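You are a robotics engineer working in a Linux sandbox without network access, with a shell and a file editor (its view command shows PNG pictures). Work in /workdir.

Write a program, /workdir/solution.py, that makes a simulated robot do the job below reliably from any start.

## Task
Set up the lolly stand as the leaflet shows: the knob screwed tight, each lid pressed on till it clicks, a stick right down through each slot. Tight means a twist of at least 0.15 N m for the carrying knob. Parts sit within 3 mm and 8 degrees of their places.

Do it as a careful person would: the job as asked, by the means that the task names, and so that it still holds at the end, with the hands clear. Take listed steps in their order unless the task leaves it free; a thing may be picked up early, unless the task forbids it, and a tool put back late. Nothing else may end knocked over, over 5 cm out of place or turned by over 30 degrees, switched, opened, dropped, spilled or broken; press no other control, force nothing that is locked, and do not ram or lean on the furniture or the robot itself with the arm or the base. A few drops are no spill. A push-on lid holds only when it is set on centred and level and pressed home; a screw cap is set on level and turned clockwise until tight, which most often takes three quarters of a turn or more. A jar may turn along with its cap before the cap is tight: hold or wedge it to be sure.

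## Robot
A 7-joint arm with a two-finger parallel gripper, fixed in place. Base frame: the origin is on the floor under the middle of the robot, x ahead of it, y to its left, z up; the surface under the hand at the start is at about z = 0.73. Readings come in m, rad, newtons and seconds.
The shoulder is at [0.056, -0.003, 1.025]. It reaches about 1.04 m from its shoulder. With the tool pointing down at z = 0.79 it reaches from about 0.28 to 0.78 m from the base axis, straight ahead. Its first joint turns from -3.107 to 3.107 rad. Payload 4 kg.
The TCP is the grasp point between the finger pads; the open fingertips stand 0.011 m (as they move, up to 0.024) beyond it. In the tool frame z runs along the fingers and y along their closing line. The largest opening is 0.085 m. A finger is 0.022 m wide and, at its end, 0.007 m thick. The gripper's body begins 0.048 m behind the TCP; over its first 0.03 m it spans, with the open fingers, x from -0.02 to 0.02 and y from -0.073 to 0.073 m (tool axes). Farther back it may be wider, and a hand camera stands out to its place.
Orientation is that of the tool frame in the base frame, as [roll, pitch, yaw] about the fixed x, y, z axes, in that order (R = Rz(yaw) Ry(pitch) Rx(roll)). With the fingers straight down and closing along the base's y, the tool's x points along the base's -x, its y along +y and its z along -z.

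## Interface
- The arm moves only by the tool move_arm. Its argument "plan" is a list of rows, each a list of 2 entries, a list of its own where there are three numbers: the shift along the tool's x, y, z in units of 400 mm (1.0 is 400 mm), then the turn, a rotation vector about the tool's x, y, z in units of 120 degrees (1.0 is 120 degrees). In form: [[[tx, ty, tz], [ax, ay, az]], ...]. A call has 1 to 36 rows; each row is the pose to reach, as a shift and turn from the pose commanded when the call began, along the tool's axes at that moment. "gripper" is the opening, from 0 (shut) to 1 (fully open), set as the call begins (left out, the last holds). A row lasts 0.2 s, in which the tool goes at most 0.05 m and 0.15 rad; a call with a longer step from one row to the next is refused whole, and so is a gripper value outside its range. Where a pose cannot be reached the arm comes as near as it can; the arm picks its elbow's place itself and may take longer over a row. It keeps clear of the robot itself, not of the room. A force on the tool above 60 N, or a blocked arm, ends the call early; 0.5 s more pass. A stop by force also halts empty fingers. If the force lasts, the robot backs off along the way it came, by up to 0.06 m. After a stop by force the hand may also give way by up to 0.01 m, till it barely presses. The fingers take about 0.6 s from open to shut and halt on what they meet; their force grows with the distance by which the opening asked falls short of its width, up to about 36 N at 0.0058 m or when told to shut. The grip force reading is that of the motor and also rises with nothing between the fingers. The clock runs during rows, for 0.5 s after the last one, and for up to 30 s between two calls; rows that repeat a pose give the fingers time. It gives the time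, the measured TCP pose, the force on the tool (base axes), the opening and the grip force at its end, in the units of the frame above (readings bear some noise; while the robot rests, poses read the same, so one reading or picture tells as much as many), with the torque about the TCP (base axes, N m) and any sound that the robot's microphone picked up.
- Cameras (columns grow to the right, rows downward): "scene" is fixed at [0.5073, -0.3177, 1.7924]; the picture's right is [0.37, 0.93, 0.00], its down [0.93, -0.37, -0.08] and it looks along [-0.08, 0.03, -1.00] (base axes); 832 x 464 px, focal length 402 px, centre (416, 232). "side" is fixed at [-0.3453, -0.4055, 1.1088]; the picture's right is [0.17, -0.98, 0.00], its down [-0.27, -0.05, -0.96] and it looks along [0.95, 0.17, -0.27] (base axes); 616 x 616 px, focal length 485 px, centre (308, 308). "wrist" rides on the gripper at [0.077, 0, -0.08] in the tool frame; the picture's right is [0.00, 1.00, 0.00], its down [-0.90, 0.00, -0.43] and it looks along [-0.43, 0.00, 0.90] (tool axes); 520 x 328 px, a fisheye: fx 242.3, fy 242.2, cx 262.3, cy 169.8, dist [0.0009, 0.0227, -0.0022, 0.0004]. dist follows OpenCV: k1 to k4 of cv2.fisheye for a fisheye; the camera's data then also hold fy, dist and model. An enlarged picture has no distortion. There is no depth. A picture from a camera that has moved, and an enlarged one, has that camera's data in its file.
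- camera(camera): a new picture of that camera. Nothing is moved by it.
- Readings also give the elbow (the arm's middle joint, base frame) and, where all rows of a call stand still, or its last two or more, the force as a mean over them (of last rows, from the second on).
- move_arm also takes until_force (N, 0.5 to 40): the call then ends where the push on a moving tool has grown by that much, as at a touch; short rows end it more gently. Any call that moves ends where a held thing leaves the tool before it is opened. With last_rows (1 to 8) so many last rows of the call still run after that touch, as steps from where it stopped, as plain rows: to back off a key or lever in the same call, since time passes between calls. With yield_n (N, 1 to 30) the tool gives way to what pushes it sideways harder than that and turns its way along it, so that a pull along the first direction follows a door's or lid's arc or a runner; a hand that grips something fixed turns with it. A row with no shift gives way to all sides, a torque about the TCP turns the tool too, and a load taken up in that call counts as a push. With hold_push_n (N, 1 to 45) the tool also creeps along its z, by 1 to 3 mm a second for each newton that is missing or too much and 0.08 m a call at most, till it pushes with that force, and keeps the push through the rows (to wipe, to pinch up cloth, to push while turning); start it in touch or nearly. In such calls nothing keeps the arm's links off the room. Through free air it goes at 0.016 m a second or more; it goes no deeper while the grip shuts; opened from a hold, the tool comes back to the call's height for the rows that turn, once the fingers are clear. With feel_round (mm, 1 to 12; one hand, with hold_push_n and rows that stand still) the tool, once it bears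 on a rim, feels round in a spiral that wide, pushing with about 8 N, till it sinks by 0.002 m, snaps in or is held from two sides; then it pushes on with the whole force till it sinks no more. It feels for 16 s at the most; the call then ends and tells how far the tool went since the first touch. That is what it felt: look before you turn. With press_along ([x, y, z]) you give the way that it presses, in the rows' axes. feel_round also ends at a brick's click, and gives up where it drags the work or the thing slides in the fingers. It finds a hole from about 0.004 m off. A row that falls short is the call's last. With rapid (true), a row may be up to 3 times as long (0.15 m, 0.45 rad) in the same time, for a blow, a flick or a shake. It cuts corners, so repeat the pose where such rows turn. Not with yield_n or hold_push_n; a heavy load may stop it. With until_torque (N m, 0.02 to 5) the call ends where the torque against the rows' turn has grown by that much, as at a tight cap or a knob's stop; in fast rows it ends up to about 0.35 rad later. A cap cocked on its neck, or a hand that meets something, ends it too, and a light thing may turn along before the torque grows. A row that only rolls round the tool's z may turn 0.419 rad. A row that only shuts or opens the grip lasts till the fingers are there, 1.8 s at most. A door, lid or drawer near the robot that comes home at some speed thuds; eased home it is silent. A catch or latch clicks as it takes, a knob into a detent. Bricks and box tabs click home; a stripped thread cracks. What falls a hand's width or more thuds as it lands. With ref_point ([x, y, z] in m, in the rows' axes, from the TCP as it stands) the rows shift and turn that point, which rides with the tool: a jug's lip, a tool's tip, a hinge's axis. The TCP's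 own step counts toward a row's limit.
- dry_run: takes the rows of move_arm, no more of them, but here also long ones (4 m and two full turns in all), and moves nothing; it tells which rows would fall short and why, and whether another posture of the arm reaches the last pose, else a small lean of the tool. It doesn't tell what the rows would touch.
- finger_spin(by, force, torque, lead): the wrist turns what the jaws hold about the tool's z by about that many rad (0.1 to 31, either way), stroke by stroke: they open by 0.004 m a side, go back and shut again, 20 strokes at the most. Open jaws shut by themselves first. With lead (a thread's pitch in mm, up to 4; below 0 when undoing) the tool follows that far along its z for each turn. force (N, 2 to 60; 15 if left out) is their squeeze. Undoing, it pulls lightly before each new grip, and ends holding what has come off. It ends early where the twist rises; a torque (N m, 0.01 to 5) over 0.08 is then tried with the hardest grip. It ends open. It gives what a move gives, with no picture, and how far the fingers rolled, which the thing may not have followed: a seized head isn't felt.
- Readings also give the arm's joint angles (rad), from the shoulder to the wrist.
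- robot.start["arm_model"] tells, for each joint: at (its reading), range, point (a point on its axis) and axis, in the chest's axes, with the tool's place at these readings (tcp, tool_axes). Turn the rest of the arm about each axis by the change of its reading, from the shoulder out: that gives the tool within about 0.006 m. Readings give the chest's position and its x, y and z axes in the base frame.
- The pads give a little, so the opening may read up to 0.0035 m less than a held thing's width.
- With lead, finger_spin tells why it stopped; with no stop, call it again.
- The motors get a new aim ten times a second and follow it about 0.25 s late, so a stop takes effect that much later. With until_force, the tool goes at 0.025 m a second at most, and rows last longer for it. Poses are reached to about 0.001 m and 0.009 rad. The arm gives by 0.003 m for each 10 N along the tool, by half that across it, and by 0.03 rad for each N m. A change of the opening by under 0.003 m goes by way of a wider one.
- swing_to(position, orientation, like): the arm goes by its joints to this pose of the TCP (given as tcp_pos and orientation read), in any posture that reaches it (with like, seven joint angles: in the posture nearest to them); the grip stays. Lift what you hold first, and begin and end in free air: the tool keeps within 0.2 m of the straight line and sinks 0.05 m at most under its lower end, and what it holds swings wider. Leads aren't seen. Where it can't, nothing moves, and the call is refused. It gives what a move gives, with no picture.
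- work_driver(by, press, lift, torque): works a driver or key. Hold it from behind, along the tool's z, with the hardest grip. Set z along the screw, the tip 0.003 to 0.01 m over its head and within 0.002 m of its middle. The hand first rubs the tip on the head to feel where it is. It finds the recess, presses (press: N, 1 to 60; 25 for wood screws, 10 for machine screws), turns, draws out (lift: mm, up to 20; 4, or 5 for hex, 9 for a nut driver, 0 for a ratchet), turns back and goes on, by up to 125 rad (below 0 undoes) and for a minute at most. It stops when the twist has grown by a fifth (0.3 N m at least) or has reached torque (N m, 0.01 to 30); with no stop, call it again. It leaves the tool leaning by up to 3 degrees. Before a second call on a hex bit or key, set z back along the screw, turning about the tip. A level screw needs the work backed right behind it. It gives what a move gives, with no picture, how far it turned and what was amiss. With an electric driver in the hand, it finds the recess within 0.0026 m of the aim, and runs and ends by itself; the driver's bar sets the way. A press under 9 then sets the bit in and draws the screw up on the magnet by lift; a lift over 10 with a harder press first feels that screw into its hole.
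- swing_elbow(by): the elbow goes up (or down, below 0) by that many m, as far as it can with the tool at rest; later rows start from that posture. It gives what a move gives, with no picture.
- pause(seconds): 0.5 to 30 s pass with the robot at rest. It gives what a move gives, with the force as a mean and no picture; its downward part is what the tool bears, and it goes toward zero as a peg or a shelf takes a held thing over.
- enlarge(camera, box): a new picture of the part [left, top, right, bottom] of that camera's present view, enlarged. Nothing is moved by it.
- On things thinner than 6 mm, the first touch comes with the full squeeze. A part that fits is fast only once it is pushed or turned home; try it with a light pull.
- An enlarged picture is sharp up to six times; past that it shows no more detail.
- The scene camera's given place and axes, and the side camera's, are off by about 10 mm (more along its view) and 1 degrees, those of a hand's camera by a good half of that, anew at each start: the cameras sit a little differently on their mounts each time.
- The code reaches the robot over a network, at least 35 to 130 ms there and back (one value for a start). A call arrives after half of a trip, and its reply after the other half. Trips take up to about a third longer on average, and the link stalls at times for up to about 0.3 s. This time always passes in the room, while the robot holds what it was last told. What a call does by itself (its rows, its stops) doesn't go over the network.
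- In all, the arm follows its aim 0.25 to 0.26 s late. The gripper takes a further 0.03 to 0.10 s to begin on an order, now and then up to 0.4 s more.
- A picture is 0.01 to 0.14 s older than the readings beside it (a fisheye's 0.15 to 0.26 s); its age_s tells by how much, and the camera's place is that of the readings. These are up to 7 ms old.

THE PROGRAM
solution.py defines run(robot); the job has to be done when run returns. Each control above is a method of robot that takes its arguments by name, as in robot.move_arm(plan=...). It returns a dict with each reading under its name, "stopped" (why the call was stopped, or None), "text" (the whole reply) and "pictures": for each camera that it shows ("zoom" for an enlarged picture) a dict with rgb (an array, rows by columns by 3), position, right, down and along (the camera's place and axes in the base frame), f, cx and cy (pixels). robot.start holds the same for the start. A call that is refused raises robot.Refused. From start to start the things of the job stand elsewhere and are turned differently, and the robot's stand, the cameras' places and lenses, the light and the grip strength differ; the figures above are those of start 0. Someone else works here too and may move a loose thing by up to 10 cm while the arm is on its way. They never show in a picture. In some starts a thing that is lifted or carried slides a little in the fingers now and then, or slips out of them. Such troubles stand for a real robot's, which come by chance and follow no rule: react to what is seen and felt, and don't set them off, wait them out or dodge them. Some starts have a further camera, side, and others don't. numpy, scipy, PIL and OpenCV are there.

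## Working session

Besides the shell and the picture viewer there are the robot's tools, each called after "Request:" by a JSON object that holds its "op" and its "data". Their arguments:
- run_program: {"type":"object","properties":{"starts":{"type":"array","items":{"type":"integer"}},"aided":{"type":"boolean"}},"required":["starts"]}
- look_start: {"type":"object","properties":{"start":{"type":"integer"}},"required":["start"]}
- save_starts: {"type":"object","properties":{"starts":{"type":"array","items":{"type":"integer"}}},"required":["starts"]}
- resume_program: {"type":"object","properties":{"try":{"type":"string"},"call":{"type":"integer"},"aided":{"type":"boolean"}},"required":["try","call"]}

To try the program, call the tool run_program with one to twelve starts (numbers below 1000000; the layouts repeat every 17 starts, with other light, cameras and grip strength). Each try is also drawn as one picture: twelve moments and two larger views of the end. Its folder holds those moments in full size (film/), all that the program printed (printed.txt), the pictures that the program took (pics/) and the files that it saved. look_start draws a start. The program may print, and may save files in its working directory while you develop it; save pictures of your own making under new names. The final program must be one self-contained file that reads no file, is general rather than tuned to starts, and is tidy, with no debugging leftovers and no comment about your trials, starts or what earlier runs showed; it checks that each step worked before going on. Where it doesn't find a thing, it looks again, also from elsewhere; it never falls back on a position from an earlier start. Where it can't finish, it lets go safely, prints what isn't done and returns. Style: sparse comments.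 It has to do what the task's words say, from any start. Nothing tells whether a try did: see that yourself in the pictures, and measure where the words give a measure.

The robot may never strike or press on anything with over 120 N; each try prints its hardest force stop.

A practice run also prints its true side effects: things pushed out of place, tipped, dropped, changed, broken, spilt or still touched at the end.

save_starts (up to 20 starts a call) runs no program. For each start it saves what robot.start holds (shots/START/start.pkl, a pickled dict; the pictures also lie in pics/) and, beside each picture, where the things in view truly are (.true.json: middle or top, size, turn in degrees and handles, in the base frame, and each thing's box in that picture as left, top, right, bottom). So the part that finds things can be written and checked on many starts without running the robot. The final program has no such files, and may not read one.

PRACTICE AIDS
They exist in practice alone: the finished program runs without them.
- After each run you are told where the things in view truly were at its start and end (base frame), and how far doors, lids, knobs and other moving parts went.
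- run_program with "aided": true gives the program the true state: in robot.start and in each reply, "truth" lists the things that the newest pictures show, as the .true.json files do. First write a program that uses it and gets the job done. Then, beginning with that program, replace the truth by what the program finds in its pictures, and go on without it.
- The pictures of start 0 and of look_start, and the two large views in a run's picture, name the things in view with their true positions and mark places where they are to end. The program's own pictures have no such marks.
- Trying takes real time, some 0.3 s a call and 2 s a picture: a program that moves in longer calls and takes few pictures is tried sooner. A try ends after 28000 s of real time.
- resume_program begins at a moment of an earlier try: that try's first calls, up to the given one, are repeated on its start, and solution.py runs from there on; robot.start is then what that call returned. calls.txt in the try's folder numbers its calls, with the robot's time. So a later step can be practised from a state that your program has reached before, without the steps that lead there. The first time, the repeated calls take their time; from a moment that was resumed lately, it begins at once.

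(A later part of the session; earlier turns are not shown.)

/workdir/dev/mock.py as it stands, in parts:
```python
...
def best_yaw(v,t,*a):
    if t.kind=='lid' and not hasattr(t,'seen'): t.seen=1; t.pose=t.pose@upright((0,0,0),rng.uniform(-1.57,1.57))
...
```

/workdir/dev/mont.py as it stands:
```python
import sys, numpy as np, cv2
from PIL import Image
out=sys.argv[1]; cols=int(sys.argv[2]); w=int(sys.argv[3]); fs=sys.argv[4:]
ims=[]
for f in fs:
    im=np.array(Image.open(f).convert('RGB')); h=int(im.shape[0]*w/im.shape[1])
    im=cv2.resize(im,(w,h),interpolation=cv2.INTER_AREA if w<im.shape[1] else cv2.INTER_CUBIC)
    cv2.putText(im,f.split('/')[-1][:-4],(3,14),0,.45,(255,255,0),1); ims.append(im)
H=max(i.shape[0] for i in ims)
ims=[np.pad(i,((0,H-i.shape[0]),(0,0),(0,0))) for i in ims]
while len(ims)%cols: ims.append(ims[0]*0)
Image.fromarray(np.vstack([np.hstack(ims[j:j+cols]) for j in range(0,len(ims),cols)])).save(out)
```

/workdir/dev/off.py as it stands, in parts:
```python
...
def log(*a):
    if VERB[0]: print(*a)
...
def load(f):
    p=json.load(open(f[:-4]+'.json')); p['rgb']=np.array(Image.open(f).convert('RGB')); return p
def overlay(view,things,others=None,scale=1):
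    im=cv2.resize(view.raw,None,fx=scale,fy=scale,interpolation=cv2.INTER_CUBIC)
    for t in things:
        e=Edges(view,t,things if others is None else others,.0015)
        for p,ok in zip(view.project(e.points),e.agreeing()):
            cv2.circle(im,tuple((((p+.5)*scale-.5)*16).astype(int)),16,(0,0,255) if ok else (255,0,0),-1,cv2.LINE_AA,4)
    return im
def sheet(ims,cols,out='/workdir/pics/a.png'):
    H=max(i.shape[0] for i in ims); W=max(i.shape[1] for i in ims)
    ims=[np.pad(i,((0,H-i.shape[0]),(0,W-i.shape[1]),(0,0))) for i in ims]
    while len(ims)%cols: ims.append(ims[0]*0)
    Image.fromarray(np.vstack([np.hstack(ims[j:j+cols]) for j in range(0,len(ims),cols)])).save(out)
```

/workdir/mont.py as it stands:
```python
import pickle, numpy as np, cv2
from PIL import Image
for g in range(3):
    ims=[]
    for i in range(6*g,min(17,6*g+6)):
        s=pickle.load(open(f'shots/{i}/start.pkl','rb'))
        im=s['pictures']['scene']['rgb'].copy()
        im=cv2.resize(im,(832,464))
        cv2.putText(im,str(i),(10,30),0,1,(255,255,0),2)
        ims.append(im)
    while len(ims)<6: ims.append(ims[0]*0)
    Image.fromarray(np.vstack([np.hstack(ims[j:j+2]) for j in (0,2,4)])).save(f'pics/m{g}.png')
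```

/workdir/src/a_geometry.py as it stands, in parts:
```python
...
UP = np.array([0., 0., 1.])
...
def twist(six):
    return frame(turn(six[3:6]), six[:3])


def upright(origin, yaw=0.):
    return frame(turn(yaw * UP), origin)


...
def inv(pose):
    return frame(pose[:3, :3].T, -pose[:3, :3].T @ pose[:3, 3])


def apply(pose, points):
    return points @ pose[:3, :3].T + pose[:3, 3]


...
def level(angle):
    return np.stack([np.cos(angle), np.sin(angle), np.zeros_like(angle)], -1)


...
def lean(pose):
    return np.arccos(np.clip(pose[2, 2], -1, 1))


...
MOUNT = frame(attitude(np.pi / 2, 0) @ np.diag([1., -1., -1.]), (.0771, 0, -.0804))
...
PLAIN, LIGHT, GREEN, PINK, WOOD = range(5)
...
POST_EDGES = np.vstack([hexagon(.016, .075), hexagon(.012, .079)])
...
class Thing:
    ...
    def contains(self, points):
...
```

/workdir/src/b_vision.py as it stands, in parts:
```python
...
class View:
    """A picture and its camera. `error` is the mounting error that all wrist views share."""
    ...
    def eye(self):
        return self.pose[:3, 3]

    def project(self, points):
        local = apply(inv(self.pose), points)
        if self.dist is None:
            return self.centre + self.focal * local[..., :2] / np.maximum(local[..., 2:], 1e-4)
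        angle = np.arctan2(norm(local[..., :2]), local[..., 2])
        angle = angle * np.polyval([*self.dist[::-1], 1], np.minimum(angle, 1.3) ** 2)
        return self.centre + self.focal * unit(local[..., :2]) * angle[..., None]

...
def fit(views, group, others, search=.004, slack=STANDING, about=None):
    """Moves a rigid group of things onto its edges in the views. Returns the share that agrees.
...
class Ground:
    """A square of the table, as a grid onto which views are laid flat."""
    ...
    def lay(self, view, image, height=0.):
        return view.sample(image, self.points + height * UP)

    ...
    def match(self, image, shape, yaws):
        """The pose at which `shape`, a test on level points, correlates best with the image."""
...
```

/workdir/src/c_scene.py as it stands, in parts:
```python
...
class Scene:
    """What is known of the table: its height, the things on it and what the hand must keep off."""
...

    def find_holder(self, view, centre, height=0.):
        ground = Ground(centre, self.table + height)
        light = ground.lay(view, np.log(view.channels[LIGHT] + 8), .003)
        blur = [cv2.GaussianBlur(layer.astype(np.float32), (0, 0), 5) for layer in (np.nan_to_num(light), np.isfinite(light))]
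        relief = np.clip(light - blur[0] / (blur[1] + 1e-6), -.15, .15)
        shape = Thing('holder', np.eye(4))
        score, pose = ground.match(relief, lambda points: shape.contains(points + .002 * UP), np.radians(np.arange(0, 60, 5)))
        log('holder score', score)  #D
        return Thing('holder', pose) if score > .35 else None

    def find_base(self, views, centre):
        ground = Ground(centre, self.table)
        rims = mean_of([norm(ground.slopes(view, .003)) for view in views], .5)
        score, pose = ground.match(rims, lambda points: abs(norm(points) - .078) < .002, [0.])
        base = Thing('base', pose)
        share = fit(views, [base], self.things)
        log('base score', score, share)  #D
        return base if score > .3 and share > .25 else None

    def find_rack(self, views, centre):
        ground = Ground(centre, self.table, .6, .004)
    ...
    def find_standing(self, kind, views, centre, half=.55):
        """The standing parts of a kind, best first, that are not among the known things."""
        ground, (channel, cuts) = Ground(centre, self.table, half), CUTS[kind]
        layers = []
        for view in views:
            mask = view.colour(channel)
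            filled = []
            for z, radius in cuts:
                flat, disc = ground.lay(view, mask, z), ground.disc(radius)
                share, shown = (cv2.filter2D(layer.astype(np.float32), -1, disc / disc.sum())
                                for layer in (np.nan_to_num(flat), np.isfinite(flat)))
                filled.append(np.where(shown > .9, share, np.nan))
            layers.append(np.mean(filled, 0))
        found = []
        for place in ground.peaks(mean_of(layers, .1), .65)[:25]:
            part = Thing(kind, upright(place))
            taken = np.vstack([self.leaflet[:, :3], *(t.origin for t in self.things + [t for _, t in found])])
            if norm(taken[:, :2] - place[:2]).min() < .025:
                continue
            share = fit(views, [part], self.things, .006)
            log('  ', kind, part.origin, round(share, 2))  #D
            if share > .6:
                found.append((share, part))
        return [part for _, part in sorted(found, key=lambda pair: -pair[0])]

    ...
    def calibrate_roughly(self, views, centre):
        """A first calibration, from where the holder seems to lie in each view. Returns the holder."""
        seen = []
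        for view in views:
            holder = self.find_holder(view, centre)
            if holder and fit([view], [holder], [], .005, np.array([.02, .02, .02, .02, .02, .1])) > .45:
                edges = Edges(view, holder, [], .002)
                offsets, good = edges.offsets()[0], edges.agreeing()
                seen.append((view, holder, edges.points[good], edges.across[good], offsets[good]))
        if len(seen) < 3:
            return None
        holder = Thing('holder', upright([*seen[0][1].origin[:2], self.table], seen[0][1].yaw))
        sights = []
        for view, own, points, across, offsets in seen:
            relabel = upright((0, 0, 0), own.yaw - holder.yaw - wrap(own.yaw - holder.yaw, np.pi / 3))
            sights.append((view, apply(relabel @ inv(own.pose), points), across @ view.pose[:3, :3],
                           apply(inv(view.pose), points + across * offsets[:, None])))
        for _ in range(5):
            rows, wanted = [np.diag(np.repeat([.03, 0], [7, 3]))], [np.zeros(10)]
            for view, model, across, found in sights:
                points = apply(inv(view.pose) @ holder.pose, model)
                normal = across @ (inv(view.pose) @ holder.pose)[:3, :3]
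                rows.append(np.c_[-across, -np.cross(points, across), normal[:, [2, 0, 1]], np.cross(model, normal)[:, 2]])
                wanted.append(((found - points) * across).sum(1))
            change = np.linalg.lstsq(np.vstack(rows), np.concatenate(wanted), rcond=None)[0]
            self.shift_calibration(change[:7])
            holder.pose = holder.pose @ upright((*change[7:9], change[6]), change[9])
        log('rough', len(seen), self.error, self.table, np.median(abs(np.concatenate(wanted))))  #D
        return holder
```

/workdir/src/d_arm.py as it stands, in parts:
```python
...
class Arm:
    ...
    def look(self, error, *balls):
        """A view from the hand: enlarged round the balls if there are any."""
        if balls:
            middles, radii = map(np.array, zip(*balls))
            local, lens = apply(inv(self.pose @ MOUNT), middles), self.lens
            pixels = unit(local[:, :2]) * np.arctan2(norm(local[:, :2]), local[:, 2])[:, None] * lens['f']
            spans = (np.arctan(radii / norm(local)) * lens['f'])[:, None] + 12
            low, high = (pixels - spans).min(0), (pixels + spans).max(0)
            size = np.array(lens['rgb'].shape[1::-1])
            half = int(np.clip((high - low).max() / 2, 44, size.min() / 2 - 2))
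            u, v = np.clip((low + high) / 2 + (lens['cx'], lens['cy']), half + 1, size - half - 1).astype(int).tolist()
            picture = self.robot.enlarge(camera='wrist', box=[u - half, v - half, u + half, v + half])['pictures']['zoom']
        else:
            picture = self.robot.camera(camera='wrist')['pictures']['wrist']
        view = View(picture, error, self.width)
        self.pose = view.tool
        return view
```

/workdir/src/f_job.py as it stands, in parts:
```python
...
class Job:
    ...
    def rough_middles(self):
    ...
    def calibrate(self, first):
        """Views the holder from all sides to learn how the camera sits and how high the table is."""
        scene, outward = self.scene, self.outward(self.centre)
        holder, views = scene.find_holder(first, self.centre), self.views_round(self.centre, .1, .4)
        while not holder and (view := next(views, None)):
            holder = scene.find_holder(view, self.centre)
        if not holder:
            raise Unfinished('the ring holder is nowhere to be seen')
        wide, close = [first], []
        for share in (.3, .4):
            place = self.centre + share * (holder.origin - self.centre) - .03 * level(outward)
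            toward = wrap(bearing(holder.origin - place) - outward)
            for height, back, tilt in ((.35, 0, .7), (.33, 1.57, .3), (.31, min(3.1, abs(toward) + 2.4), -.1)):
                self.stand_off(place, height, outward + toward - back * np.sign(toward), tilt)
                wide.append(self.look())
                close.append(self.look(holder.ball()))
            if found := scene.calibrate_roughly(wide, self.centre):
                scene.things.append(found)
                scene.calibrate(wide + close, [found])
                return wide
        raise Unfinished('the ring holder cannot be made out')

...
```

```bash
cd /workdir; cut -c1-250 runs/010_start18/debug.txt | head -130 | grep -v -E '^ *[0-9]+ +[0-9.]+    (lid|mould|knob) '
```

```text
  1    8.1     . 36 {} [ 0.5243 -0.02    1.0364] d [-0.1  0.  -0.7] F [0.8, -0.1, -1.1] M -0.02 w 0.0853 j [-0.1  0.4 -0.1  1.4  0.   1.4 -1.4]  
  2   11.7     . 15 {} [ 0.531  -0.0299  1.0401] d [0.8 0.  0.1] F [0.4, 0.5, -0.4] M 0.01 w 0.0853 j [ 0.1  0.4  0.3  1.4 -0.1  1.4 -3. ]  {'mean force': [-0.16, -0.07, -0.01]}
  3   17.9     . 28 {} [ 0.6008 -0.035   1.0433] d [-0.1 -0.6  0.8] F [-0.3, -0.3, -1.0] M 0.0 w 0.0853 j [-0.4  0.3 -0.5  1.7  0.3  0.7 -0.2]  {'mean force': [-0.05, 0.06, 0.44]}
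  4   17.9 holder score 0.6433
  5   21.8     . 15 {} [0.626  0.0455 0.9684] d [-0.8  1.5 -0.4] F [0.9, -0.1, 0.1] M 0.02 w 0.0853 j [-0.9  0.8 -1.1  1.5  0.1  0.8  1.1]  {'mean force': [0.13, -0.14, -0.47]}
  6   24.3     . elbow [-0.0232 -0.1783 -0.0698] [0.6259 0.0454 0.9685] d [-0.9  1.4 -0.3] F [-0.9, 0.1, 0.0] M 0.01 w 0.0853 j [-0.5  0.6 -0.3  1.6 -0.6  0.9  1.7]  {'out of reach, approached as far as the arm can': 'row 1'}
  9   28.5     . 17 {} [0.587  0.0732 0.9615] d [1.4 0.2 1.1] F [0.0, -0.2, -0.2] M 0.0 w 0.0853 j [ 0.8  0.6  0.9  1.6 -0.4  0.9 -0.3]  {'mean force': [0.09, -0.02, -0.16]}
 10   30.1     . elbow [-0.0166  0.1169 -0.0247] [0.5871 0.0733 0.9616] d [1.5 0.3 1.2] F [0.2, 0.6, -0.2] M 0.01 w 0.0853 j [ 0.6  0.5  0.5  1.6 -0.1  0.9 -0.6]  {'out of reach, approached as far as the arm can': 'row 1'}
 13   34.3     . 17 {} [0.6666 0.1271 0.9668] d [ 1.2 -0.3 -0.9] F [0.7, -0.4, 0.3] M -0.02 w 0.0853 j [ 0.4  0.8  0.7  1.  -0.6  1.4 -1.9]  {'mean force': [0.33, 0.05, 0.04]}
 15   34.3 holder score 0.6433
 15   34.3 holder score 0.6152
 15   34.3 holder score 0.6134
 15   34.3 holder score 0.5873
 15   34.3 rough 4 [-0.0055  0.0039 -0.0007 -0.0115  0.0013  0.008 ] 0.7325 0.0002
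 15   34.3 calibrated [-0.0052  0.0031 -0.     -0.0126  0.0002  0.0068] 0.7317 0.1491
 15   34.3 leaflet 0.6049 [0.7947 0.0129 0.7317] 0.0327
 15   34.3 walls [(0.58, array([0.6847, 0.3874]), 1.5685466247131716), (0.19, array([ 1.0404, -0.3038]), -1.9395651717954308)]
 16   44.2     . 17 {} [ 0.4241 -0.1682  0.9892] d [0.8 0.5 1.2] F [0.1, 0.3, -0.9] M -0.02 w 0.0853 j [ 0.2  0.   0.7  2.1 -0.1  0.6  0.1]  {'mean force': [-0.07, -0.34, -0.1]}
 18   47.3     . 12 {} [0.4413 0.1217 0.985 ] d [-0.4  0.4 -3. ] F [0.0, 0.5, 1.0] M 0.0 w 0.0853 j [ 0.5  0.   0.2  2.1 -0.   0.6  0. ]  {'mean force': [0.21, -0.18, -0.27]}
 20   50.9     . 15 {} [ 0.7196 -0.1999  0.9809] d [-0.  -0.5 -0.1] F [-0.3, 0.7, 0.7] M -0.01 w 0.0853 j [-0.1  0.6  0.4  1.5 -0.5  0.5  0.4]  {'mean force': [0.31, 0.07, -0.15]}
 21   50.9 base score 0.5634 0.3732
 21   50.9 rack score 0.9427 0.659
 21   50.9 missing ['mould']
 22   63.4     . 13 {} [0.6158 0.1186 0.9837] d [-0.4  0.3  0.7] F [-0.2, -0.6, 0.6] M 0.02 w 0.0853 j [ 0.5  0.4  0.4  1.8 -0.3  0.5  0.3]  {'mean force': [-0.22, 0.33, -0.12]}
 23   63.4 missing ['mould']
 24   68.7     . 11 {} [ 0.376  -0.0209  0.9901] d [ 2.1 -0.9 -1.3] F [0.2, -0.2, -0.3] M -0.01 w 0.0853 j [ 0.6 -0.2  0.6  2.2  0.2  0.7 -0.2]  {'mean force': [-0.94, -0.5, -0.06]}
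 25   68.7 missing ['mould']
 26   74.7     . 13 {} [ 0.5919 -0.2814  0.9833] d [-3.4  0.6  1. ] F [-0.5, 0.2, 0.5] M -0.01 w 0.0853 j [ 0.   0.5  0.7  1.7 -0.7  0.6  0.6]  {'mean force': [0.41, 0.25, -0.14]}
 27   74.7 missing ['mould']
 28   80.8     . 12 {} [ 0.7817 -0.0458  0.9812] d [ 1.3 -0.   0.5] F [-1.1, -0.5, 0.2] M -0.03 w 0.0853 j [ 0.3  0.7  0.6  1.4 -0.8  0.5  0.6]  {'mean force': [0.1, -0.15, -0.03]}
 29   80.8 missing ['mould']
 30   86.3     . 9 {} [ 0.6062 -0.0344  0.9814] d [ 3.   0.2 -2.2] F [-0.9, 0.1, 0.7] M -0.01 w 0.0853 j [ 0.5  0.4  0.7  1.9 -0.6  0.5  0.5]  {'mean force': [-0.72, -0.37, 0.1]}
 31   86.3 missing ['mould']
 31   86.3    vs truth holder [-0.7 -0.4  1.7] yaw 0.0 tilt 0.0 0
 31   86.3    vs truth lid [-0.6  0.6  1.7] yaw 88.0 tilt 0.0 0
 31   86.3    vs truth knob [-0.1 -0.1  1.7] yaw  tilt 0.0 0
 31   86.3    vs truth mould [ 0.1 -0.6  2.2] yaw  tilt 0.0 0
 31   86.3    vs truth mould [ 0.4 -2.   2.2] yaw  tilt 0.0 0
 31   86.3    vs truth mould [-0.1 -1.4  2.2] yaw  tilt 0.0 0
 31   86.3    vs truth mould [-0.5 -0.9  2.2] yaw  tilt 0.0 0
 31   86.3    vs truth mould [-1.1 -1.4  2.2] yaw  tilt 0.0 0
 31   86.3    vs truth base [ 0.2 -1.   1.4] yaw -30.0 tilt 0.0 0
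 31   86.3    vs truth stick [ 0.1 -2.6  1.7] yaw -0.2 tilt 0.0 1
 31   86.3    vs truth stick [ 0.2 -2.4  1.7] yaw -0.2 tilt 0.0 1
 31   86.3    vs truth stick [ 0.3 -0.3  1.7] yaw -0.2 tilt 0.0 1
 31   86.3    vs truth stick [ 0.4 -2.2  1.7] yaw -0.2 tilt 0.0 1
 31   86.3    vs truth stick [ 0.5 -0.1  1.7] yaw -0.2 tilt 0.0 1
 31   86.3    vs truth stick [ 0.6 -2.9  1.7] yaw -0.2 tilt 0.0 1
 32   92.0     . 8 {} [0.5873 0.0207 0.8939] d [ 1.1 -0.1 -0.3] F [-0.4, 0.2, 0.3] M -0.02 w 0.0853 j [ 0.3  0.4  0.4  2.  -0.8  0.3  0.7]  {'mean force': [0.16, 0.04, -0.48]}
 34   92.0 post 0.0654
 34   92.0 stand share 0.4931
 34   92.0    vs truth base [-1.4  0.2  1.4] yaw 16.1 tilt 0.0 0
 34   92.0 grip holder [0.7243 0.2496 0.7317] tilt 0.12 heading 0.3931 cost 0.4118 0.2428
 35   96.2     . 13 {'gripper': 0.5647058823529412} [0.7195 0.2501 0.7917] d [-3.1  1.2 -0.2] F [0.3, 0.8, -0.4] M 0.01 w 0.0479 j [ 0.5  1.1  0.5  0.9 -0.5  1.1  0.3]  {'mean force': [0.07, 0.02, -1.1]}
 36   96.2 located holder share 0.95 shift [ 0.1  0.3 -0. ] turn [-0. -0.  0.]
 36   96.2    vs truth holder [-0.6 -0.1  1.7] yaw 0.0 tilt 0.0 0
 37   98.5     . 5 {'until_force': 5} [0.7231 0.2488 0.7629] d [ 0.3 -0.4  1. ] F [-0.5, 0.8, 0.0] M 0.0 w 0.0479 j [ 0.5  1.2  0.5  0.9 -0.6  1.1  0.3]  
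 38   99.3     . 1 {} [0.7231 0.2487 0.763 ] d [ 0.3 -0.5  1.1] F [1.1, 0.5, -0.2] M 0.0 w 0.0479 j [ 0.5  1.2  0.5  0.9 -0.6  1.1  0.3]  {'mean force': [-0.13, -0.05, 0.06]}
 39   99.3 located holder share 0.95 shift [-0.1  0.2 -0. ] turn [-0. -0.  0.]
 39   99.3    vs truth holder [-0.7  0.1  1.7] yaw 0.1 tilt 0.0 0
 40  101.1     . 4 {'gripper': 0.0} [0.7233 0.2488 0.7631] d [0.8 0.7 0.1] F [0.6, -0.9, 1.1] M -0.01 w 0.0337 j [ 0.5  1.2  0.5  0.9 -0.6  1.1  0.3]  {'mean force': [-0.15, 0.04, 0.31]}
 40  101.1 gripped 0.0337
 40  101.1 seat costs [0.1209]
 41  104.6     . 14 {} [0.6119 0.022  0.8874] d [ 0.8 -0.9  0.9] F [0.7, 0.0, -0.5] M -0.04 w 0.0337 j [ 0.4  0.7  0.6  1.5 -0.5  1.   0.5]  {'mean force': [-0.29, -0.38, -0.55]}
 42  104.6 in hand holder share 0.84 shift [-0.  -0.2  0.3] turn [ 0.  -0.2 -0. ]
 42  104.6    vs truth holder [-0.1 -0.1  1.2] yaw 0.4 tilt 0.1 0
 42  104.6    vs truth holder [-0.1  0.1  0.9] yaw 0.5 tilt 0.3 0
 42  104.6 stand share 0.60 shift [-0.1 -0.3 -0. ] turn [-0.  0.  0.]
 42  104.6    vs truth base [-1.5 -0.   1.4] yaw 16.1 tilt 0.0 0
 43  106.4     . 5 {} [0.612  0.0231 0.8618] d [ 1.   0.5 -0.7] F [-1.1, 0.1, -1.2] M -0.03 w 0.0337 j [ 0.4  0.7  0.6  1.5 -0.5  0.9  0.5]  {'mean force': [0.09, 0.38, -0.5]}
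 44  108.7     . 14 {'until_force': 4} [0.6128 0.0228 0.8371] d [ 1.8  0.2 22.6] F [0.6, -1.0, -0.1] M -0.01 w 0.0337 j [ 0.4  0.8  0.6  1.6 -0.6  0.9  0.6] stopped in row 9: the force on the tool changed by as much as was asked; the commanded pose n
 44  108.7 touch True [ 1.7807  0.1709 17.6164]
 44  108.7 SETBACK the holder has not gone down into its seat
 45  110.1     . 4 {} [0.6118 0.0224 0.8952] d [-1.  -0.4  1.1] F [0.4, -0.1, -0.1] M -0.02 w 0.0337 j [ 0.4  0.7  0.6  1.5 -0.5  1.   0.5]  {'mean force': [-0.06, 0.06, 0.02]}
 45  110.1 seat costs [0.1209]
 46  111.7     . 5 {} [0.6106 0.0228 0.8868] d [-0.4  0.2  0.3] F [0.1, 0.2, -0.9] M 0.0 w 0.0337 j [ 0.4  0.7  0.6  1.5 -0.5  1.   0.5]  {'mean force': [0.04, 0.25, -0.89]}
 47  111.7 in hand holder share 0.82 shift [-0.  -0.2  0.3] turn [ 0.  -0.2 -0. ]
 47  111.7    vs truth holder [-0.4 -0.4  1.6] yaw -0.1 tilt 0.1 0
 47  111.7    vs truth holder [-0.4 -0.3  1.3] yaw -0.0 tilt 0.2 0
 47  111.7 stand share 0.64 shift [ 0.  -0.3 -0. ] turn [ 0.  0. -0.]
 47  111.7    vs truth base [-1.5 -0.3  1.4] yaw 16.1 tilt 0.0 0
 48  113.5     . 5 {} [0.6112 0.0236 0.862 ] d [ 0.2  1.2 -0.5] F [-0.4, 0.3, -1.6] M -0.01 w 0.0337 j [ 0.4  0.7  0.6  1.6 -0.5  0.9  0.5]  {'mean force': [0.07, -0.11, -0.87]}
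 49  116.0     . 14 {'until_force': 4} [0.6128 0.023  0.8373] d [ 1.8  0.6 22.8] F [0.4, -0.9, 0.3] M -0.02 w 0.0337 j [ 0.4  0.8  0.6  1.6 -0.6  0.9  0.6] stopped in row 9: the force on the tool changed by as much as was asked; the commanded pose no
 49  116.0 touch True [ 1.7788  0.6462 17.8168]
 49  116.0 SETBACK the holder has not gone down into its seat
 50  117.3     . 4 {} [0.6113 0.0231 0.893 ] d [-1.5  0.1 -1.3] F [-0.2, -0.1, -1.2] M -0.03 w 0.0337 j [ 0.4  0.7  0.6  1.5 -0.5  1.   0.5]  {'mean force': [-0.17, 0.07, -0.2]}
 50  117.3 seat costs [0.1209]
 51  118.9     . 5 {} [0.6095 0.0234 0.8859] d [-1.5  1.  -0.6] F [0.4, -0.3, -0.3] M -0.02 w 0.0337 j [ 0.4  0.7  0.6  1.5 -0.5  1.   0.5]  {'mean force': [0.01, 0.18, -0.86]}
 52  118.9 in hand holder share 0.84 shift [-0.1 -0.1  0.3] turn [ 0.  -0.4 -0. ]
 52  118.9    vs truth holder [-0.3 -0.4  1.7] yaw 0.2 tilt 0.4 1
 52  118.9    vs truth holder [-0.3 -0.3  1.4] yaw 0.3 tilt 0.6 1
 52  118.9 stand share 0.66 shift [ 0.2  0.2 -0. ] turn [-0.  0. -0.]
 52  118.9    vs truth base [-1.3 -0.1  1.4] yaw 16.1 tilt 0.0 0
 53  120.8     . 5 {} [0.6119 0.022  0.8621] d [ 0.7 -0.6 -0.4] F [0.4, 0.2, -0.8] M 0.04 w 0.0337 j [ 0.4  0.7  0.6  1.5 -0.5  0.9  0.5]  {'mean force': [-0.07, 0.48, -0.21]}
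 54  123.2     . 14 {'until_force': 4} [0.6129 0.0227 0.8371] d [ 1.7  0.1 22.6] F [-0.4, 0.0, 1.2] M 0.0 w 0.0337 j [ 0.4  0.8  0.6  1.6 -0.5  0.8  0.5] stopped in row 9: the force on the tool changed by as much as was asked; the commanded pose now 
 54  123.2 touch True [ 1.6891  0.1417 17.6173]
 54  123.2 SETBACK the holder has not gone down into its seat
 55  124.6     . 4 {} [0.6113 0.0226 0.8939] d [-1.6 -0.1 -0.2] F [-0.4, -0.6, 0.1] M -0.02 w 0.0337 j [ 0.4  0.7  0.6  1.5 -0.5  1.   0.5]  {'mean force': [-0.27, -0.1, -0.09]}
 55  124.6 seat costs [0.1209]
 56  126.2     . 5 {} [0.6098 0.0226 0.8864] d [-1.4  0.  -0.1] F [-0.7, -0.1, 0.2] M 0.01 w 0.0337 j [ 0.4  0.7  0.6  1.5 -0.5  1.   0.5]  {'mean force': [-0.16, -0.06, -0.67]}
 57  126.2 in hand holder share 0.86 shift [-0.1 -0.2  0.3] turn [ 0.  -0.4 -0.1]
 57  126.2    vs truth holder [ 0.  -0.6  2.1] yaw 0.3 tilt 0.1 0
 57  126.2    vs truth holder [ 0.1 -0.5  1.9] yaw 0.3 tilt 0.5 0
 57  126.2 stand share 0.70 shift [-0.  -0.1 -0. ] turn [ 0.  0. -0.]
 57  126.2    vs truth base [-1.4 -0.2  1.4] yaw 16.1 tilt 0.0 0
 58  128.0     . 5 {} [0.6113 0.023  0.8624] d [ 0.1  0.5 -0.1] F [-0.1, 1.1, 0.1] M -0.01 w 0.0337 j [ 0.4  0.7  0.6  1.5 -0.5  0.9  0.5]  {'mean force': [-0.01, -0.22, -0.77]}
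 59  130.4     . 14 {'until_force': 4} [0.6122 0.0228 0.8375] d [ 1.   0.3 23. ] F [1.0, 0.1, 0.9] M -0.01 w 0.0337 j [ 0.4  0.7  0.5  1.6 -0.5  0.8  0.5] stopped in row 9: the force on the tool changed by as much as was asked; the commanded pose now
 59  130.4 touch True [ 1.017   0.305  18.0178]
 59  130.4 SETBACK the holder has not gone down into its seat
 60  131.8     . 4 {} [0.6112 0.0222 0.8943] d [-1.  -0.6 -0.2] F [-0.6, -0.2, -0.4] M -0.01 w 0.0337 j [ 0.4  0.7  0.6  1.5 -0.5  1.   0.5]  {'mean force': [-0.18, -0.05, 0.12]}
 60  131.8 seat costs [0.1209]
```

```bash
cd /workdir; cut -c1-280 runs/010_start23/debug.txt | tail -32
```

```text
 37  120.5    knob [0.363  0.3551 0.6982] 0.32
 37  120.5    mould [0.5426 0.1238 0.6982] 0.59
 37  120.5    mould [0.6408 0.1526 0.6982] 0.36
 37  120.5    mould [0.4309 0.3006 0.6982] 0.24
 37  120.5 missing ['lid', 'knob', 'mould']
 38  138.2     . 7 {} [0.6525 0.395  0.9475] d [-1.6 -2.  -1.2] F [0.0, -0.1, 0.1] M -0.02 w 0.0847 j [ 0.8  0.7  0.3  1.4 -0.3  0.5  0.1]  {'mean force': [-0.95, 0.03, 0.45]}
 39  138.2    lid [0.564  0.6305 0.6982] 0.45
 39  138.2    lid [0.4896 0.3952 0.6982] 0.3
 39  138.2    lid [0.4887 0.5428 0.6982] 0.37
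 39  138.2    lid [0.5597 0.4782 0.6982] 0.39
 39  138.2    lid [0.5608 0.5533 0.6982] 0.41
 39  138.2    lid [0.337  0.5782 0.6982] 0.43
 39  138.2    knob [0.4997 0.398  0.6982] 0.15
 39  138.2    knob [0.5676 0.4712 0.6982] 0.12
 39  138.2    knob [0.4988 0.5392 0.6982] 0.1
 39  138.2    knob [0.5675 0.5413 0.6982] 0.09
 39  138.2    knob [0.5674 0.6182 0.6982] 0.11
 39  138.2    knob [0.3481 0.5713 0.6982] 0.11
 39  138.2    knob [0.363  0.3551 0.6982] 0.32
 39  138.2    mould [0.5426 0.1238 0.6982] 0.59
 39  138.2    mould [0.6408 0.1526 0.6982] 0.33
 39  138.2    mould [0.4309 0.3006 0.6982] 0.24
 39  138.2 missing ['lid', 'knob', 'mould']
 40  156.7     . 7 {} [0.6329 0.3948 0.8607] d [0.9 0.2 0.1] F [-0.3, 0.6, -1.2] M 0.0 w 0.0847 j [ 0.8  0.8  0.2  1.4 -0.3  0.4  0.2]  {'mean force': [-0.17, 0.13, -0.63]}
 42  156.7 post 0.1589
 42  156.7 stand share 0.671
 42  156.7 grip holder [0.7243 0.5594 0.6982] tilt 0.62 heading 0.7854 cost 1.4908 0.8025
 43  160.0     . 11 {'gripper': 0.5647058823529412} [0.7255 0.5545 0.7727] d [ 7.2  1.1 13.3] F [2.8, -2.0, 12.3] M -0.01 w 0.0495 j [ 0.7  1.2  0.1  0.8 -0.3  0.5  0.3]  {'mean force': [1.24, -2.09, 12.24]}
 43  160.0 SETBACK the arm fell short
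 44  161.3     . 4 {} [0.7188 0.554  0.7977] d [ -6.7  -0.5 -15. ] F [-0.4, -0.7, -0.8] M -0.02 w 0.0477 j [ 0.7  1.2  0.1  0.8 -0.3  0.6  0.3]  {'mean force': [-0.21, 0.18, 0.02]}
 45  163.1     . 6 {} [0.7169 0.5532 0.9459] d [-1.9 -0.8 -2.3] F [0.7, -0.6, 0.3] M 0.03 w 0.0477 j [ 0.7  1.1  0.2  0.6 -0.3  0.9  0.2]  {'mean force': [-0.3, -0.04, 0.5]}
 45  163.1 cpu 92.1306
```

```bash
cd /workdir; cut -c1-250 runs/010_start23/debug.txt | head -24; grep -E '^ *(20|21) ' runs/010_start18/debug.txt | grep mould; ls runs/010_start18/pics | grep png | head -40 | tr '\n' ' '; python dev/mont.py pics/a.png 4 480 runs/010_start18/pics/03[34]_zoom.png runs/010_start23/pics/04[12]_zoom.png  runs/010_start23/pics/0{0,1}*_*.png
```

```text
  1    3.2     . 12 {} [0.5267 0.2447 1.0399] d [ 0.2 -1.2 -0.1] F [-0.5, 0.4, -0.1] M 0.0 w 0.0847 j [ 0.6  0.5  0.2  1.2 -0.1  1.5  2.8]  {'mean force': [0.48, -0.41, 0.06]}
  2    8.8     . 25 {} [0.5899 0.2781 1.0429] d [ 0.7 -0.8  0.4] F [-0.9, 0.4, -0.1] M -0.02 w 0.0847 j [ 1.   0.4  0.8  1.6 -0.5  0.8  0.4]  {'mean force': [-0.1, -0.3, -0.34]}
  3    8.8 holder score 0.55
  4   11.6     . 10 {} [0.6177 0.3548 0.9686] d [-2.   0.2 -0.2] F [-0.2, 0.6, -0.4] M 0.04 w 0.0847 j [ 0.6  0.6  0.4  1.6 -1.1  0.8  1.5]  {'mean force': [0.69, 0.48, -0.5]}
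  7   15.7     . 17 {} [0.5782 0.3835 0.9597] d [-0.4 -0.4 -0.7] F [0.2, -0.4, -0.8] M 0.01 w 0.0847 j [ 1.2  1.   1.3  1.  -0.8  1.4 -0.8]  {'mean force': [-0.25, -0.09, 0.13]}
  8   18.4     . elbow [-0.0791  0.1287 -0.0825] [0.5783 0.3835 0.9601] d [-0.3 -0.4 -0.3] F [-0.5, -0.2, -0.5] M -0.01 w 0.0847 j [ 0.9  0.8  0.3  1.   0.1  1.3 -1.2]  {'out of reach, approached as far as the arm can': 'row 1'}
 11   22.9     . 19 {} [0.6133 0.4133 0.967 ] d [-0.8 -1.  -0.7] F [-0.1, -0.1, -0.3] M -0.02 w 0.0847 j [ 0.7  1.   0.4  0.5 -0.4  1.6 -2.4]  {'mean force': [0.04, 0.11, 0.01]}
 13   22.9 holder score 0.55
 13   22.9 holder score 0.4747
 13   22.9 holder score 0.4213
 13   22.9 holder score 0.4209
 14   30.3     . 28 {} [0.6308 0.3817 0.9686] d [-0.3 -0.5 -0.2] F [-0.7, -0.1, 0.9] M 0.03 w 0.0847 j [ 0.   0.7 -0.7  1.5  0.   0.5  0.6]  {'mean force': [-0.22, 0.16, 0.22]}
 15   32.0     . elbow [ 0.0509 -0.0975 -0.0209] [0.6306 0.3818 0.9682] d [-0.5 -0.4 -0.6] F [0.3, 0.0, 0.0] M 0.03 w 0.0847 j [ 0.2  0.7 -0.4  1.5 -0.4  0.5  0.9]  {'out of reach, approached as far as the arm can': 'row 1'}
 18   36.1     . 17 {} [0.5897 0.4108 0.9606] d [-0.7 -1.2  0.2] F [0.1, -0.1, 0.3] M 0.0 w 0.0847 j [ 1.   0.9  0.7  0.8 -0.3  1.4 -1.1]  {'mean force': [0.03, -0.05, -0.2]}
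 21   40.7     . 19 {} [0.6062 0.4258 0.9662] d [ 0.4 -0.  -1.5] F [0.2, 0.0, -0.2] M -0.03 w 0.0847 j [ 0.8  1.   0.7  0.5 -0.7  1.6 -2.4]  {'mean force': [0.1, -0.04, 0.04]}
 23   40.7 holder score 0.55
 23   40.7 holder score 0.4747
 23   40.7 holder score 0.4213
 23   40.7 holder score 0.4209
 23   40.7 holder score 0.4743
 23   40.7 holder score 0.4202
 23   40.7 holder score 0.4017
 23   40.7 rough 3 [-0.0104  0.0119  0.0692  0.0034  0.0025  0.0326] 0.6799 0.0001
 23   40.7 calibrated [-0.007   0.0058  0.052   0.0045  0.001   0.0159] 0.6982 0.1346
 21   50.9    mould [ 0.7361 -0.0256  0.7317] 0.77
 21   50.9    mould [ 0.5865 -0.1969  0.7317] 0.62
 21   50.9    mould [ 0.5019 -0.1454  0.7317] 0.62
 21   50.9    mould [ 0.8034 -0.306   0.7317] 0.64
 21   50.9    mould [ 0.6882 -0.3511  0.7317] 0.6
 21   50.9    mould [ 0.4499 -0.2234  0.7317] 0.61
 21   50.9 missing ['mould']
000_scene.png 000_side.png 000_wrist.png 006_wrist.png 010_wrist.png 011_zoom.png 015_wrist.png 016_zoom.png 018_wrist.png 019_zoom.png 022_wrist.png 024_wrist.png 027_wrist.png 030_wrist.png 033_wrist.png 036_wrist.png 039_wrist.png 042_wrist.png 045_zoom.png 046_zoom.png 048_zoom.png 052_zoom.png 056_zoom.png 062_zoom.png 068_zoom.png 074_zoom.png 080_zoom.png 086_zoom.png 092_zoom.png 098_zoom.png 104_zoom.png Traceback (most recent call last):
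  File "/workdir/dev/mont.py", line 6, in <module>
    im=np.array(Image.open(f).convert('RGB')); h=int(im.shape[0]*w/im.shape[1])
                ~~~~~~~~~~^^^
    fp = builtins.open(filename, "rb")
FileNotFoundError: [Errno 2] No such file or directory: 'runs/010_start18/pics/03[34]_zoom.png'
```

```bash
cd /workdir; head -12 runs/010_start18/calls.txt | cut -c1-150; python dev/mont.py pics/a.png 4 440 runs/010_start18/pics/04[56]_zoom.png $(ls runs/010_start23/pics/*zoom.png | tail -2) $(ls runs/010_start23/pics/*.png | sed -n 4,7p)
```

```text
1 8.1 s move_arm
2 11.7 s move_arm
3 17.9 s move_arm
4 18.0 s camera
5 21.8 s move_arm
6 24.3 s swing_elbow
7 24.4 s camera
8 24.5 s enlarge
9 28.5 s move_arm
10 30.1 s swing_elbow
11 30.2 s camera
12 30.3 s enlarge
```

View /workdir/pics/a.png

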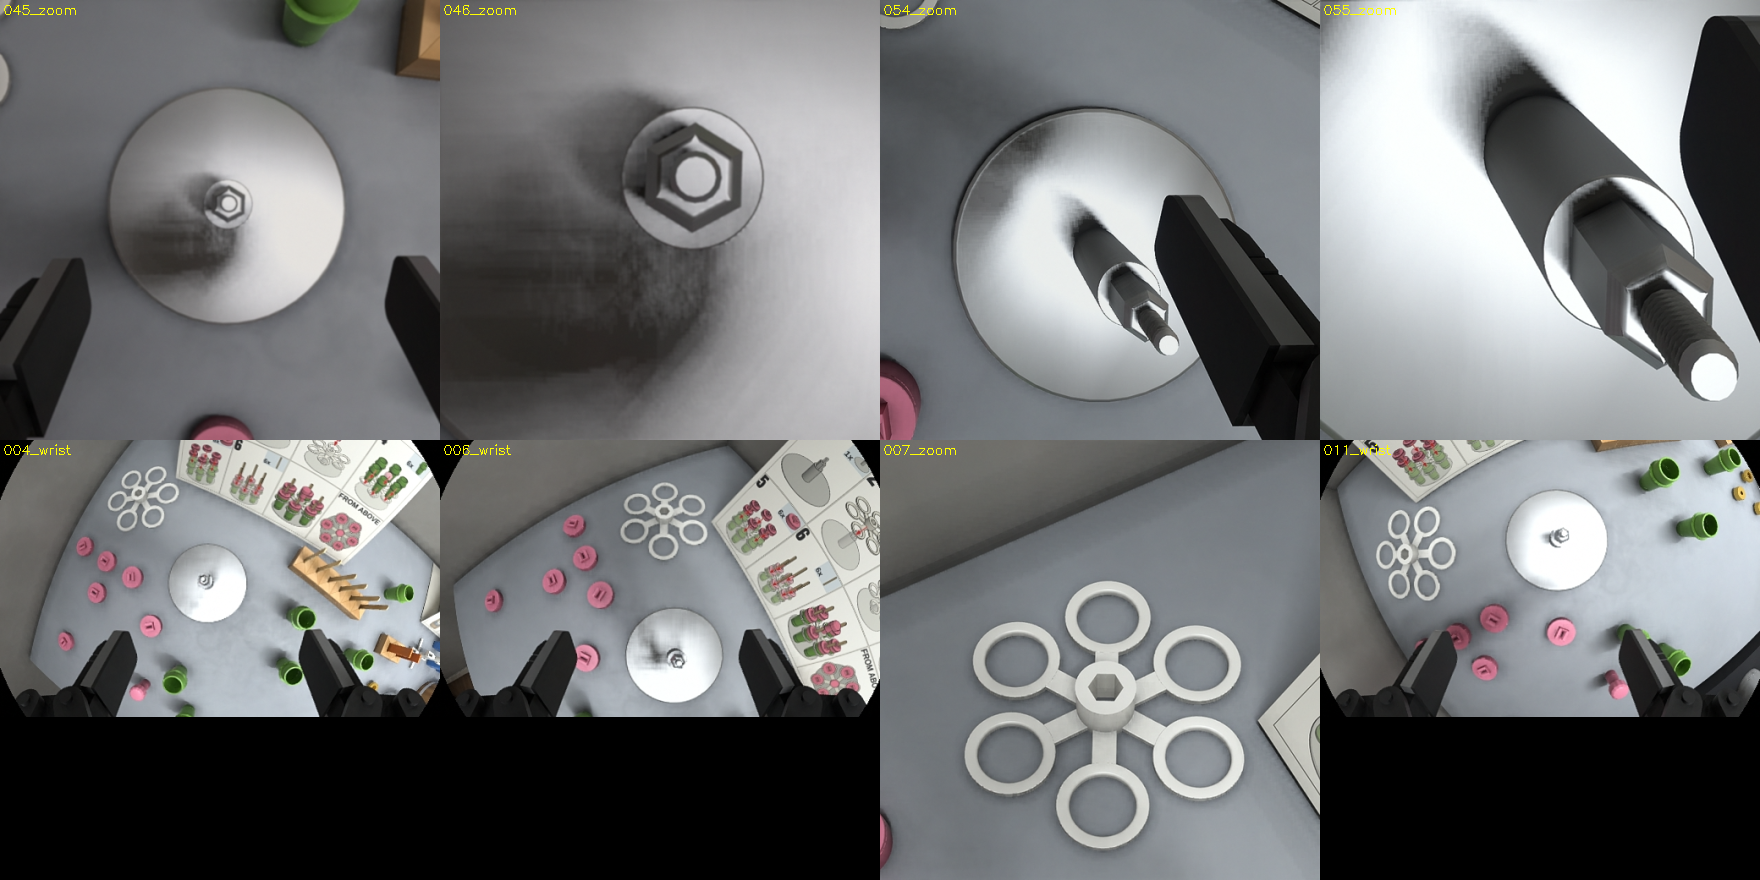

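```bash
cd /workdir; cat >> dev/off.py <<'E'
class Run:
    def __init__(s,d):
        s.d=d=(glob.glob(f'/workdir/runs/{d}') or glob.glob(f'/workdir/runs/{d}*'))[0]; s.snaps=pickle.load(open(d+'/snaps.pkl','rb'))
        s.files=sorted([f for f in glob.glob(d+'/pics/*.png') if not f.split('/')[-1].startswith('000') and 'scene' not in f and 'side' not in f],key=lambda f:int(f.split('/')[-1].split('_')[0]))
    def index(s,n): return [k for k,x in enumerate(s.snaps) if x['n']==n][0]
    def at(s,n):
        k=s.index(n); x=s.snaps[k]; sc=Scene(); sc.error[:]=x['error']; sc.table=x['table']; sc.things=[Thing(a,b.copy()) for a,b in x['things']]
        sc.walls,sc.clutter,sc.leaflet=x['walls'],x['clutter'],x['leaflet']; sc.stand=[sc.things[i] for i in x['stand']]; sc.held=None if x['held'] is None else sc.things[x['held']]; sc.truth=x['truth']
        return sc,View(load(s.files[k]),sc.error,x['width'])
    def views(s,error,a=0,b=None): return [View(load(f),error,x['width']) for f,x in list(zip(s.files,s.snaps))[a:b]]
E
cat > dev/t10.py <<'E'
exec(open('/workdir/dev/off.py').read())
R=Run('010_start23'); sc=Scene(); V=R.views(sc.error,0,7); F=[v for v in V if v.dist is not None]
mids=sc.rough_middles(load(R.d+'/pics/000_scene.png')); C=(mids[0]+mids[1])/2; ims=[]
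for v in F:
    h=sc.find_holder(v,C); print(h.origin); sh=fit([v],[h],[],.005,np.array([.02,.02,.02,.02,.02,.1])); print(sh,h.origin,lean(h.pose),v.dist,v.focal,v.centre)
    u=v.project(h.origin).astype(int)*4; ims.append(np.pad(overlay(v,[h],scale=4),((250,250),(250,250),(0,0)))[u[1]:u[1]+500,u[0]:u[0]+500])
sheet(ims,4)
E
python dev/t10.py
```

```text
holder score 0.54999256
[0.73   0.5675 0.73  ]
0.9675925925925926 [0.7244 0.556  0.7486] 0.0040760162951367996 [0.0009, 0.0227, -0.0022, 0.0004] [242.3 242.2] [261.8 169.3]
holder score 0.47466612
[0.73 0.56 0.73]
0.9861111111111112 [0.7243 0.5497 0.749 ] 0.003995925563532568 [0.0009, 0.0227, -0.0022, 0.0004] [242.3 242.2] [261.8 169.3]
holder score 0.42127782
[0.74 0.57 0.73]
0.4377880184331797 [0.7382 0.5651 0.7288] 0.02525604303030487 [0.0009, 0.0227, -0.0022, 0.0004] [242.3 242.2] [261.8 169.3]
holder score 0.42087382
[0.74 0.56 0.73]
0.4272300469483568 [0.7378 0.5541 0.7293] 0.015614501421643277 [0.0009, 0.0227, -0.0022, 0.0004] [242.3 242.2] [261.8 169.3]
```

```bash
cd /workdir; python - <<'E'
p='src/c_scene.py'; s=open(p).read()
old=s[s.index("    def find_holder("):s.index("    def find_base(")]
new='''    def find_holder(self, view, centre, height=0.):
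        ground = Ground(centre, self.table + height)
        light = ground.lay(view, np.log(view.channels[LIGHT] + 8), .003)
        blur = [cv2.GaussianBlur(layer.astype(np.float32), (0, 0), 5) for layer in (np.nan_to_num(light), np.isfinite(light))]
        relief = np.clip(light - blur[0] / (blur[1] + 1e-6), -.15, .15)
        shape = Thing('holder', np.eye(4))
        score, pose = ground.match(relief, lambda points: shape.contains(points + .002 * UP), np.radians(np.arange(0, 60, 5)))
        log('holder score', score)  #D
        return Thing('holder', pose) if score > .3 else None

    def sight_holder(self, view, centre):
        """The holder as a view shows it before calibration, when it may seem too near or too far."""
        for height in (0, .015, -.015, .03, -.03):
            if holder := self.find_holder(view, centre, height):
                shares = [fit([view], [holder], [], .005, np.array([.02, .02, .02, .02, .02, .1])) for _ in range(2)]
                if shares[-1] > .75:
                    return holder
        return None

'''
s=s.replace(old,new)
s=s.replace('''            holder = self.find_holder(view, centre)
            if holder and fit([view], [holder], [], .005, np.array([.02, .02, .02, .02, .02, .1])) > .45:
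''','''            if holder := self.sight_holder(view, centre):
''')
s=s.replace("if len(seen) < 3:","if len(seen) < 4:")
s=s.replace("if share > .6:","if share > .45:")
open(p,'w').write(s)
p='src/d_arm.py'; s=open(p).read()
s=s.replace("apply(inv(self.pose @ MOUNT), middles)","apply(inv(self.pose @ MOUNT @ twist(error)), middles)")
open(p,'w').write(s)
p='src/f_job.py'; s=open(p).read()
s=s.replace("scene.find_holder(first, self.centre)","scene.sight_holder(first, self.centre)").replace("holder = scene.find_holder(view, self.centre)","holder = scene.sight_holder(view, self.centre)")
open(p,'w').write(s)
E
cat > dev/t10.py <<'E'
exec(open('/workdir/dev/off.py').read())
for d in ('010_start23','010_start18'):
    R=Run(d); sc=Scene(); V=R.views(sc.error,0,7); F=[v for v in V if v.dist is not None]
    mids=sc.rough_middles(load(R.d+'/pics/000_scene.png')); C=(mids[0]+mids[1])/2
    h=sc.calibrate_roughly(F,C); sc.things=[h]; sc.calibrate(V,[h]); print(h.origin)
R=Run('010_start18'); sc,v1=R.at(33); v2=View(load(R.files[R.index(34)]),sc.error); b=sc.stand[0]; ims=[]
for vs in ([v1],[v2],[v1,v2]):
    print(fit(vs,[b],[],.004),b.origin); ims+=[overlay(v,[b],scale=1) for v in (v1,v2)]
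    print(best_yaw([v2],b,POST_EDGES,np.radians(np.arange(-30,30,1.5))),np.degrees(b.yaw))
sheet(ims[:4],4)
E
python dev/t10.py | grep -v 'holder score'
```

```text
rough 4 [ 0.0039 -0.0002  0.0196  0.0036 -0.0018  0.0136] 0.7311911963127737 0.00013241127171969015
calibrated [ 0.0027 -0.0001  0.0204  0.0045  0.0004  0.0139] 0.7303771705712111 0.12552659186027854
[0.7314 0.553  0.7304]
rough 4 [-0.0055  0.0038 -0.0007 -0.0115  0.0013  0.0079] 0.7324676466082807 0.00016169140547987797
calibrated [-0.0052  0.0031 -0.     -0.0126  0.0002  0.0068] 0.7316840211677208 0.1491127498505178
[0.7243 0.2496 0.7317]
0.5 [0.6136 0.0232 0.7317]
0.06244519551595052 -13.799905561935645
0.9591836734693877 [0.6145 0.0231 0.7317]
0.293827756245931 -30.651594499012052
0.5520833333333334 [0.6145 0.0232 0.7317]
0.27668323516845705 -31.016273427994975
```

```bash
cd /workdir; cat > dev/t11.py <<'E'
exec(open('/workdir/dev/off.py').read())
R=Run('010_start18'); sc,v1=R.at(33); b=sc.stand[0]; b.pose=upright([.6145,.0231,.7317])
R2=Run('010_start23'); ims=[]
for v,o in ((v1,b.origin),(R.at(42)[1],b.origin),(R2.views(np.array([0.0027,-0.0001,0.0204,0.0045,0.0004,0.0139]))[R2.index(41)],np.array([.628,.327,.7304]))):
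    a,r=np.meshgrid(np.arange(0,2*np.pi,.005),np.arange(.070,.086,.0001))
    im=cv2.remap(v.raw,v.project(level(a)*r[...,None]+o+.002*UP).astype(np.float32),None,cv2.INTER_CUBIC); im[80,::10]=(255,0,0); ims.append(im)
sheet(ims,1)
E
python dev/t11.py
```

```text
(no output)
```

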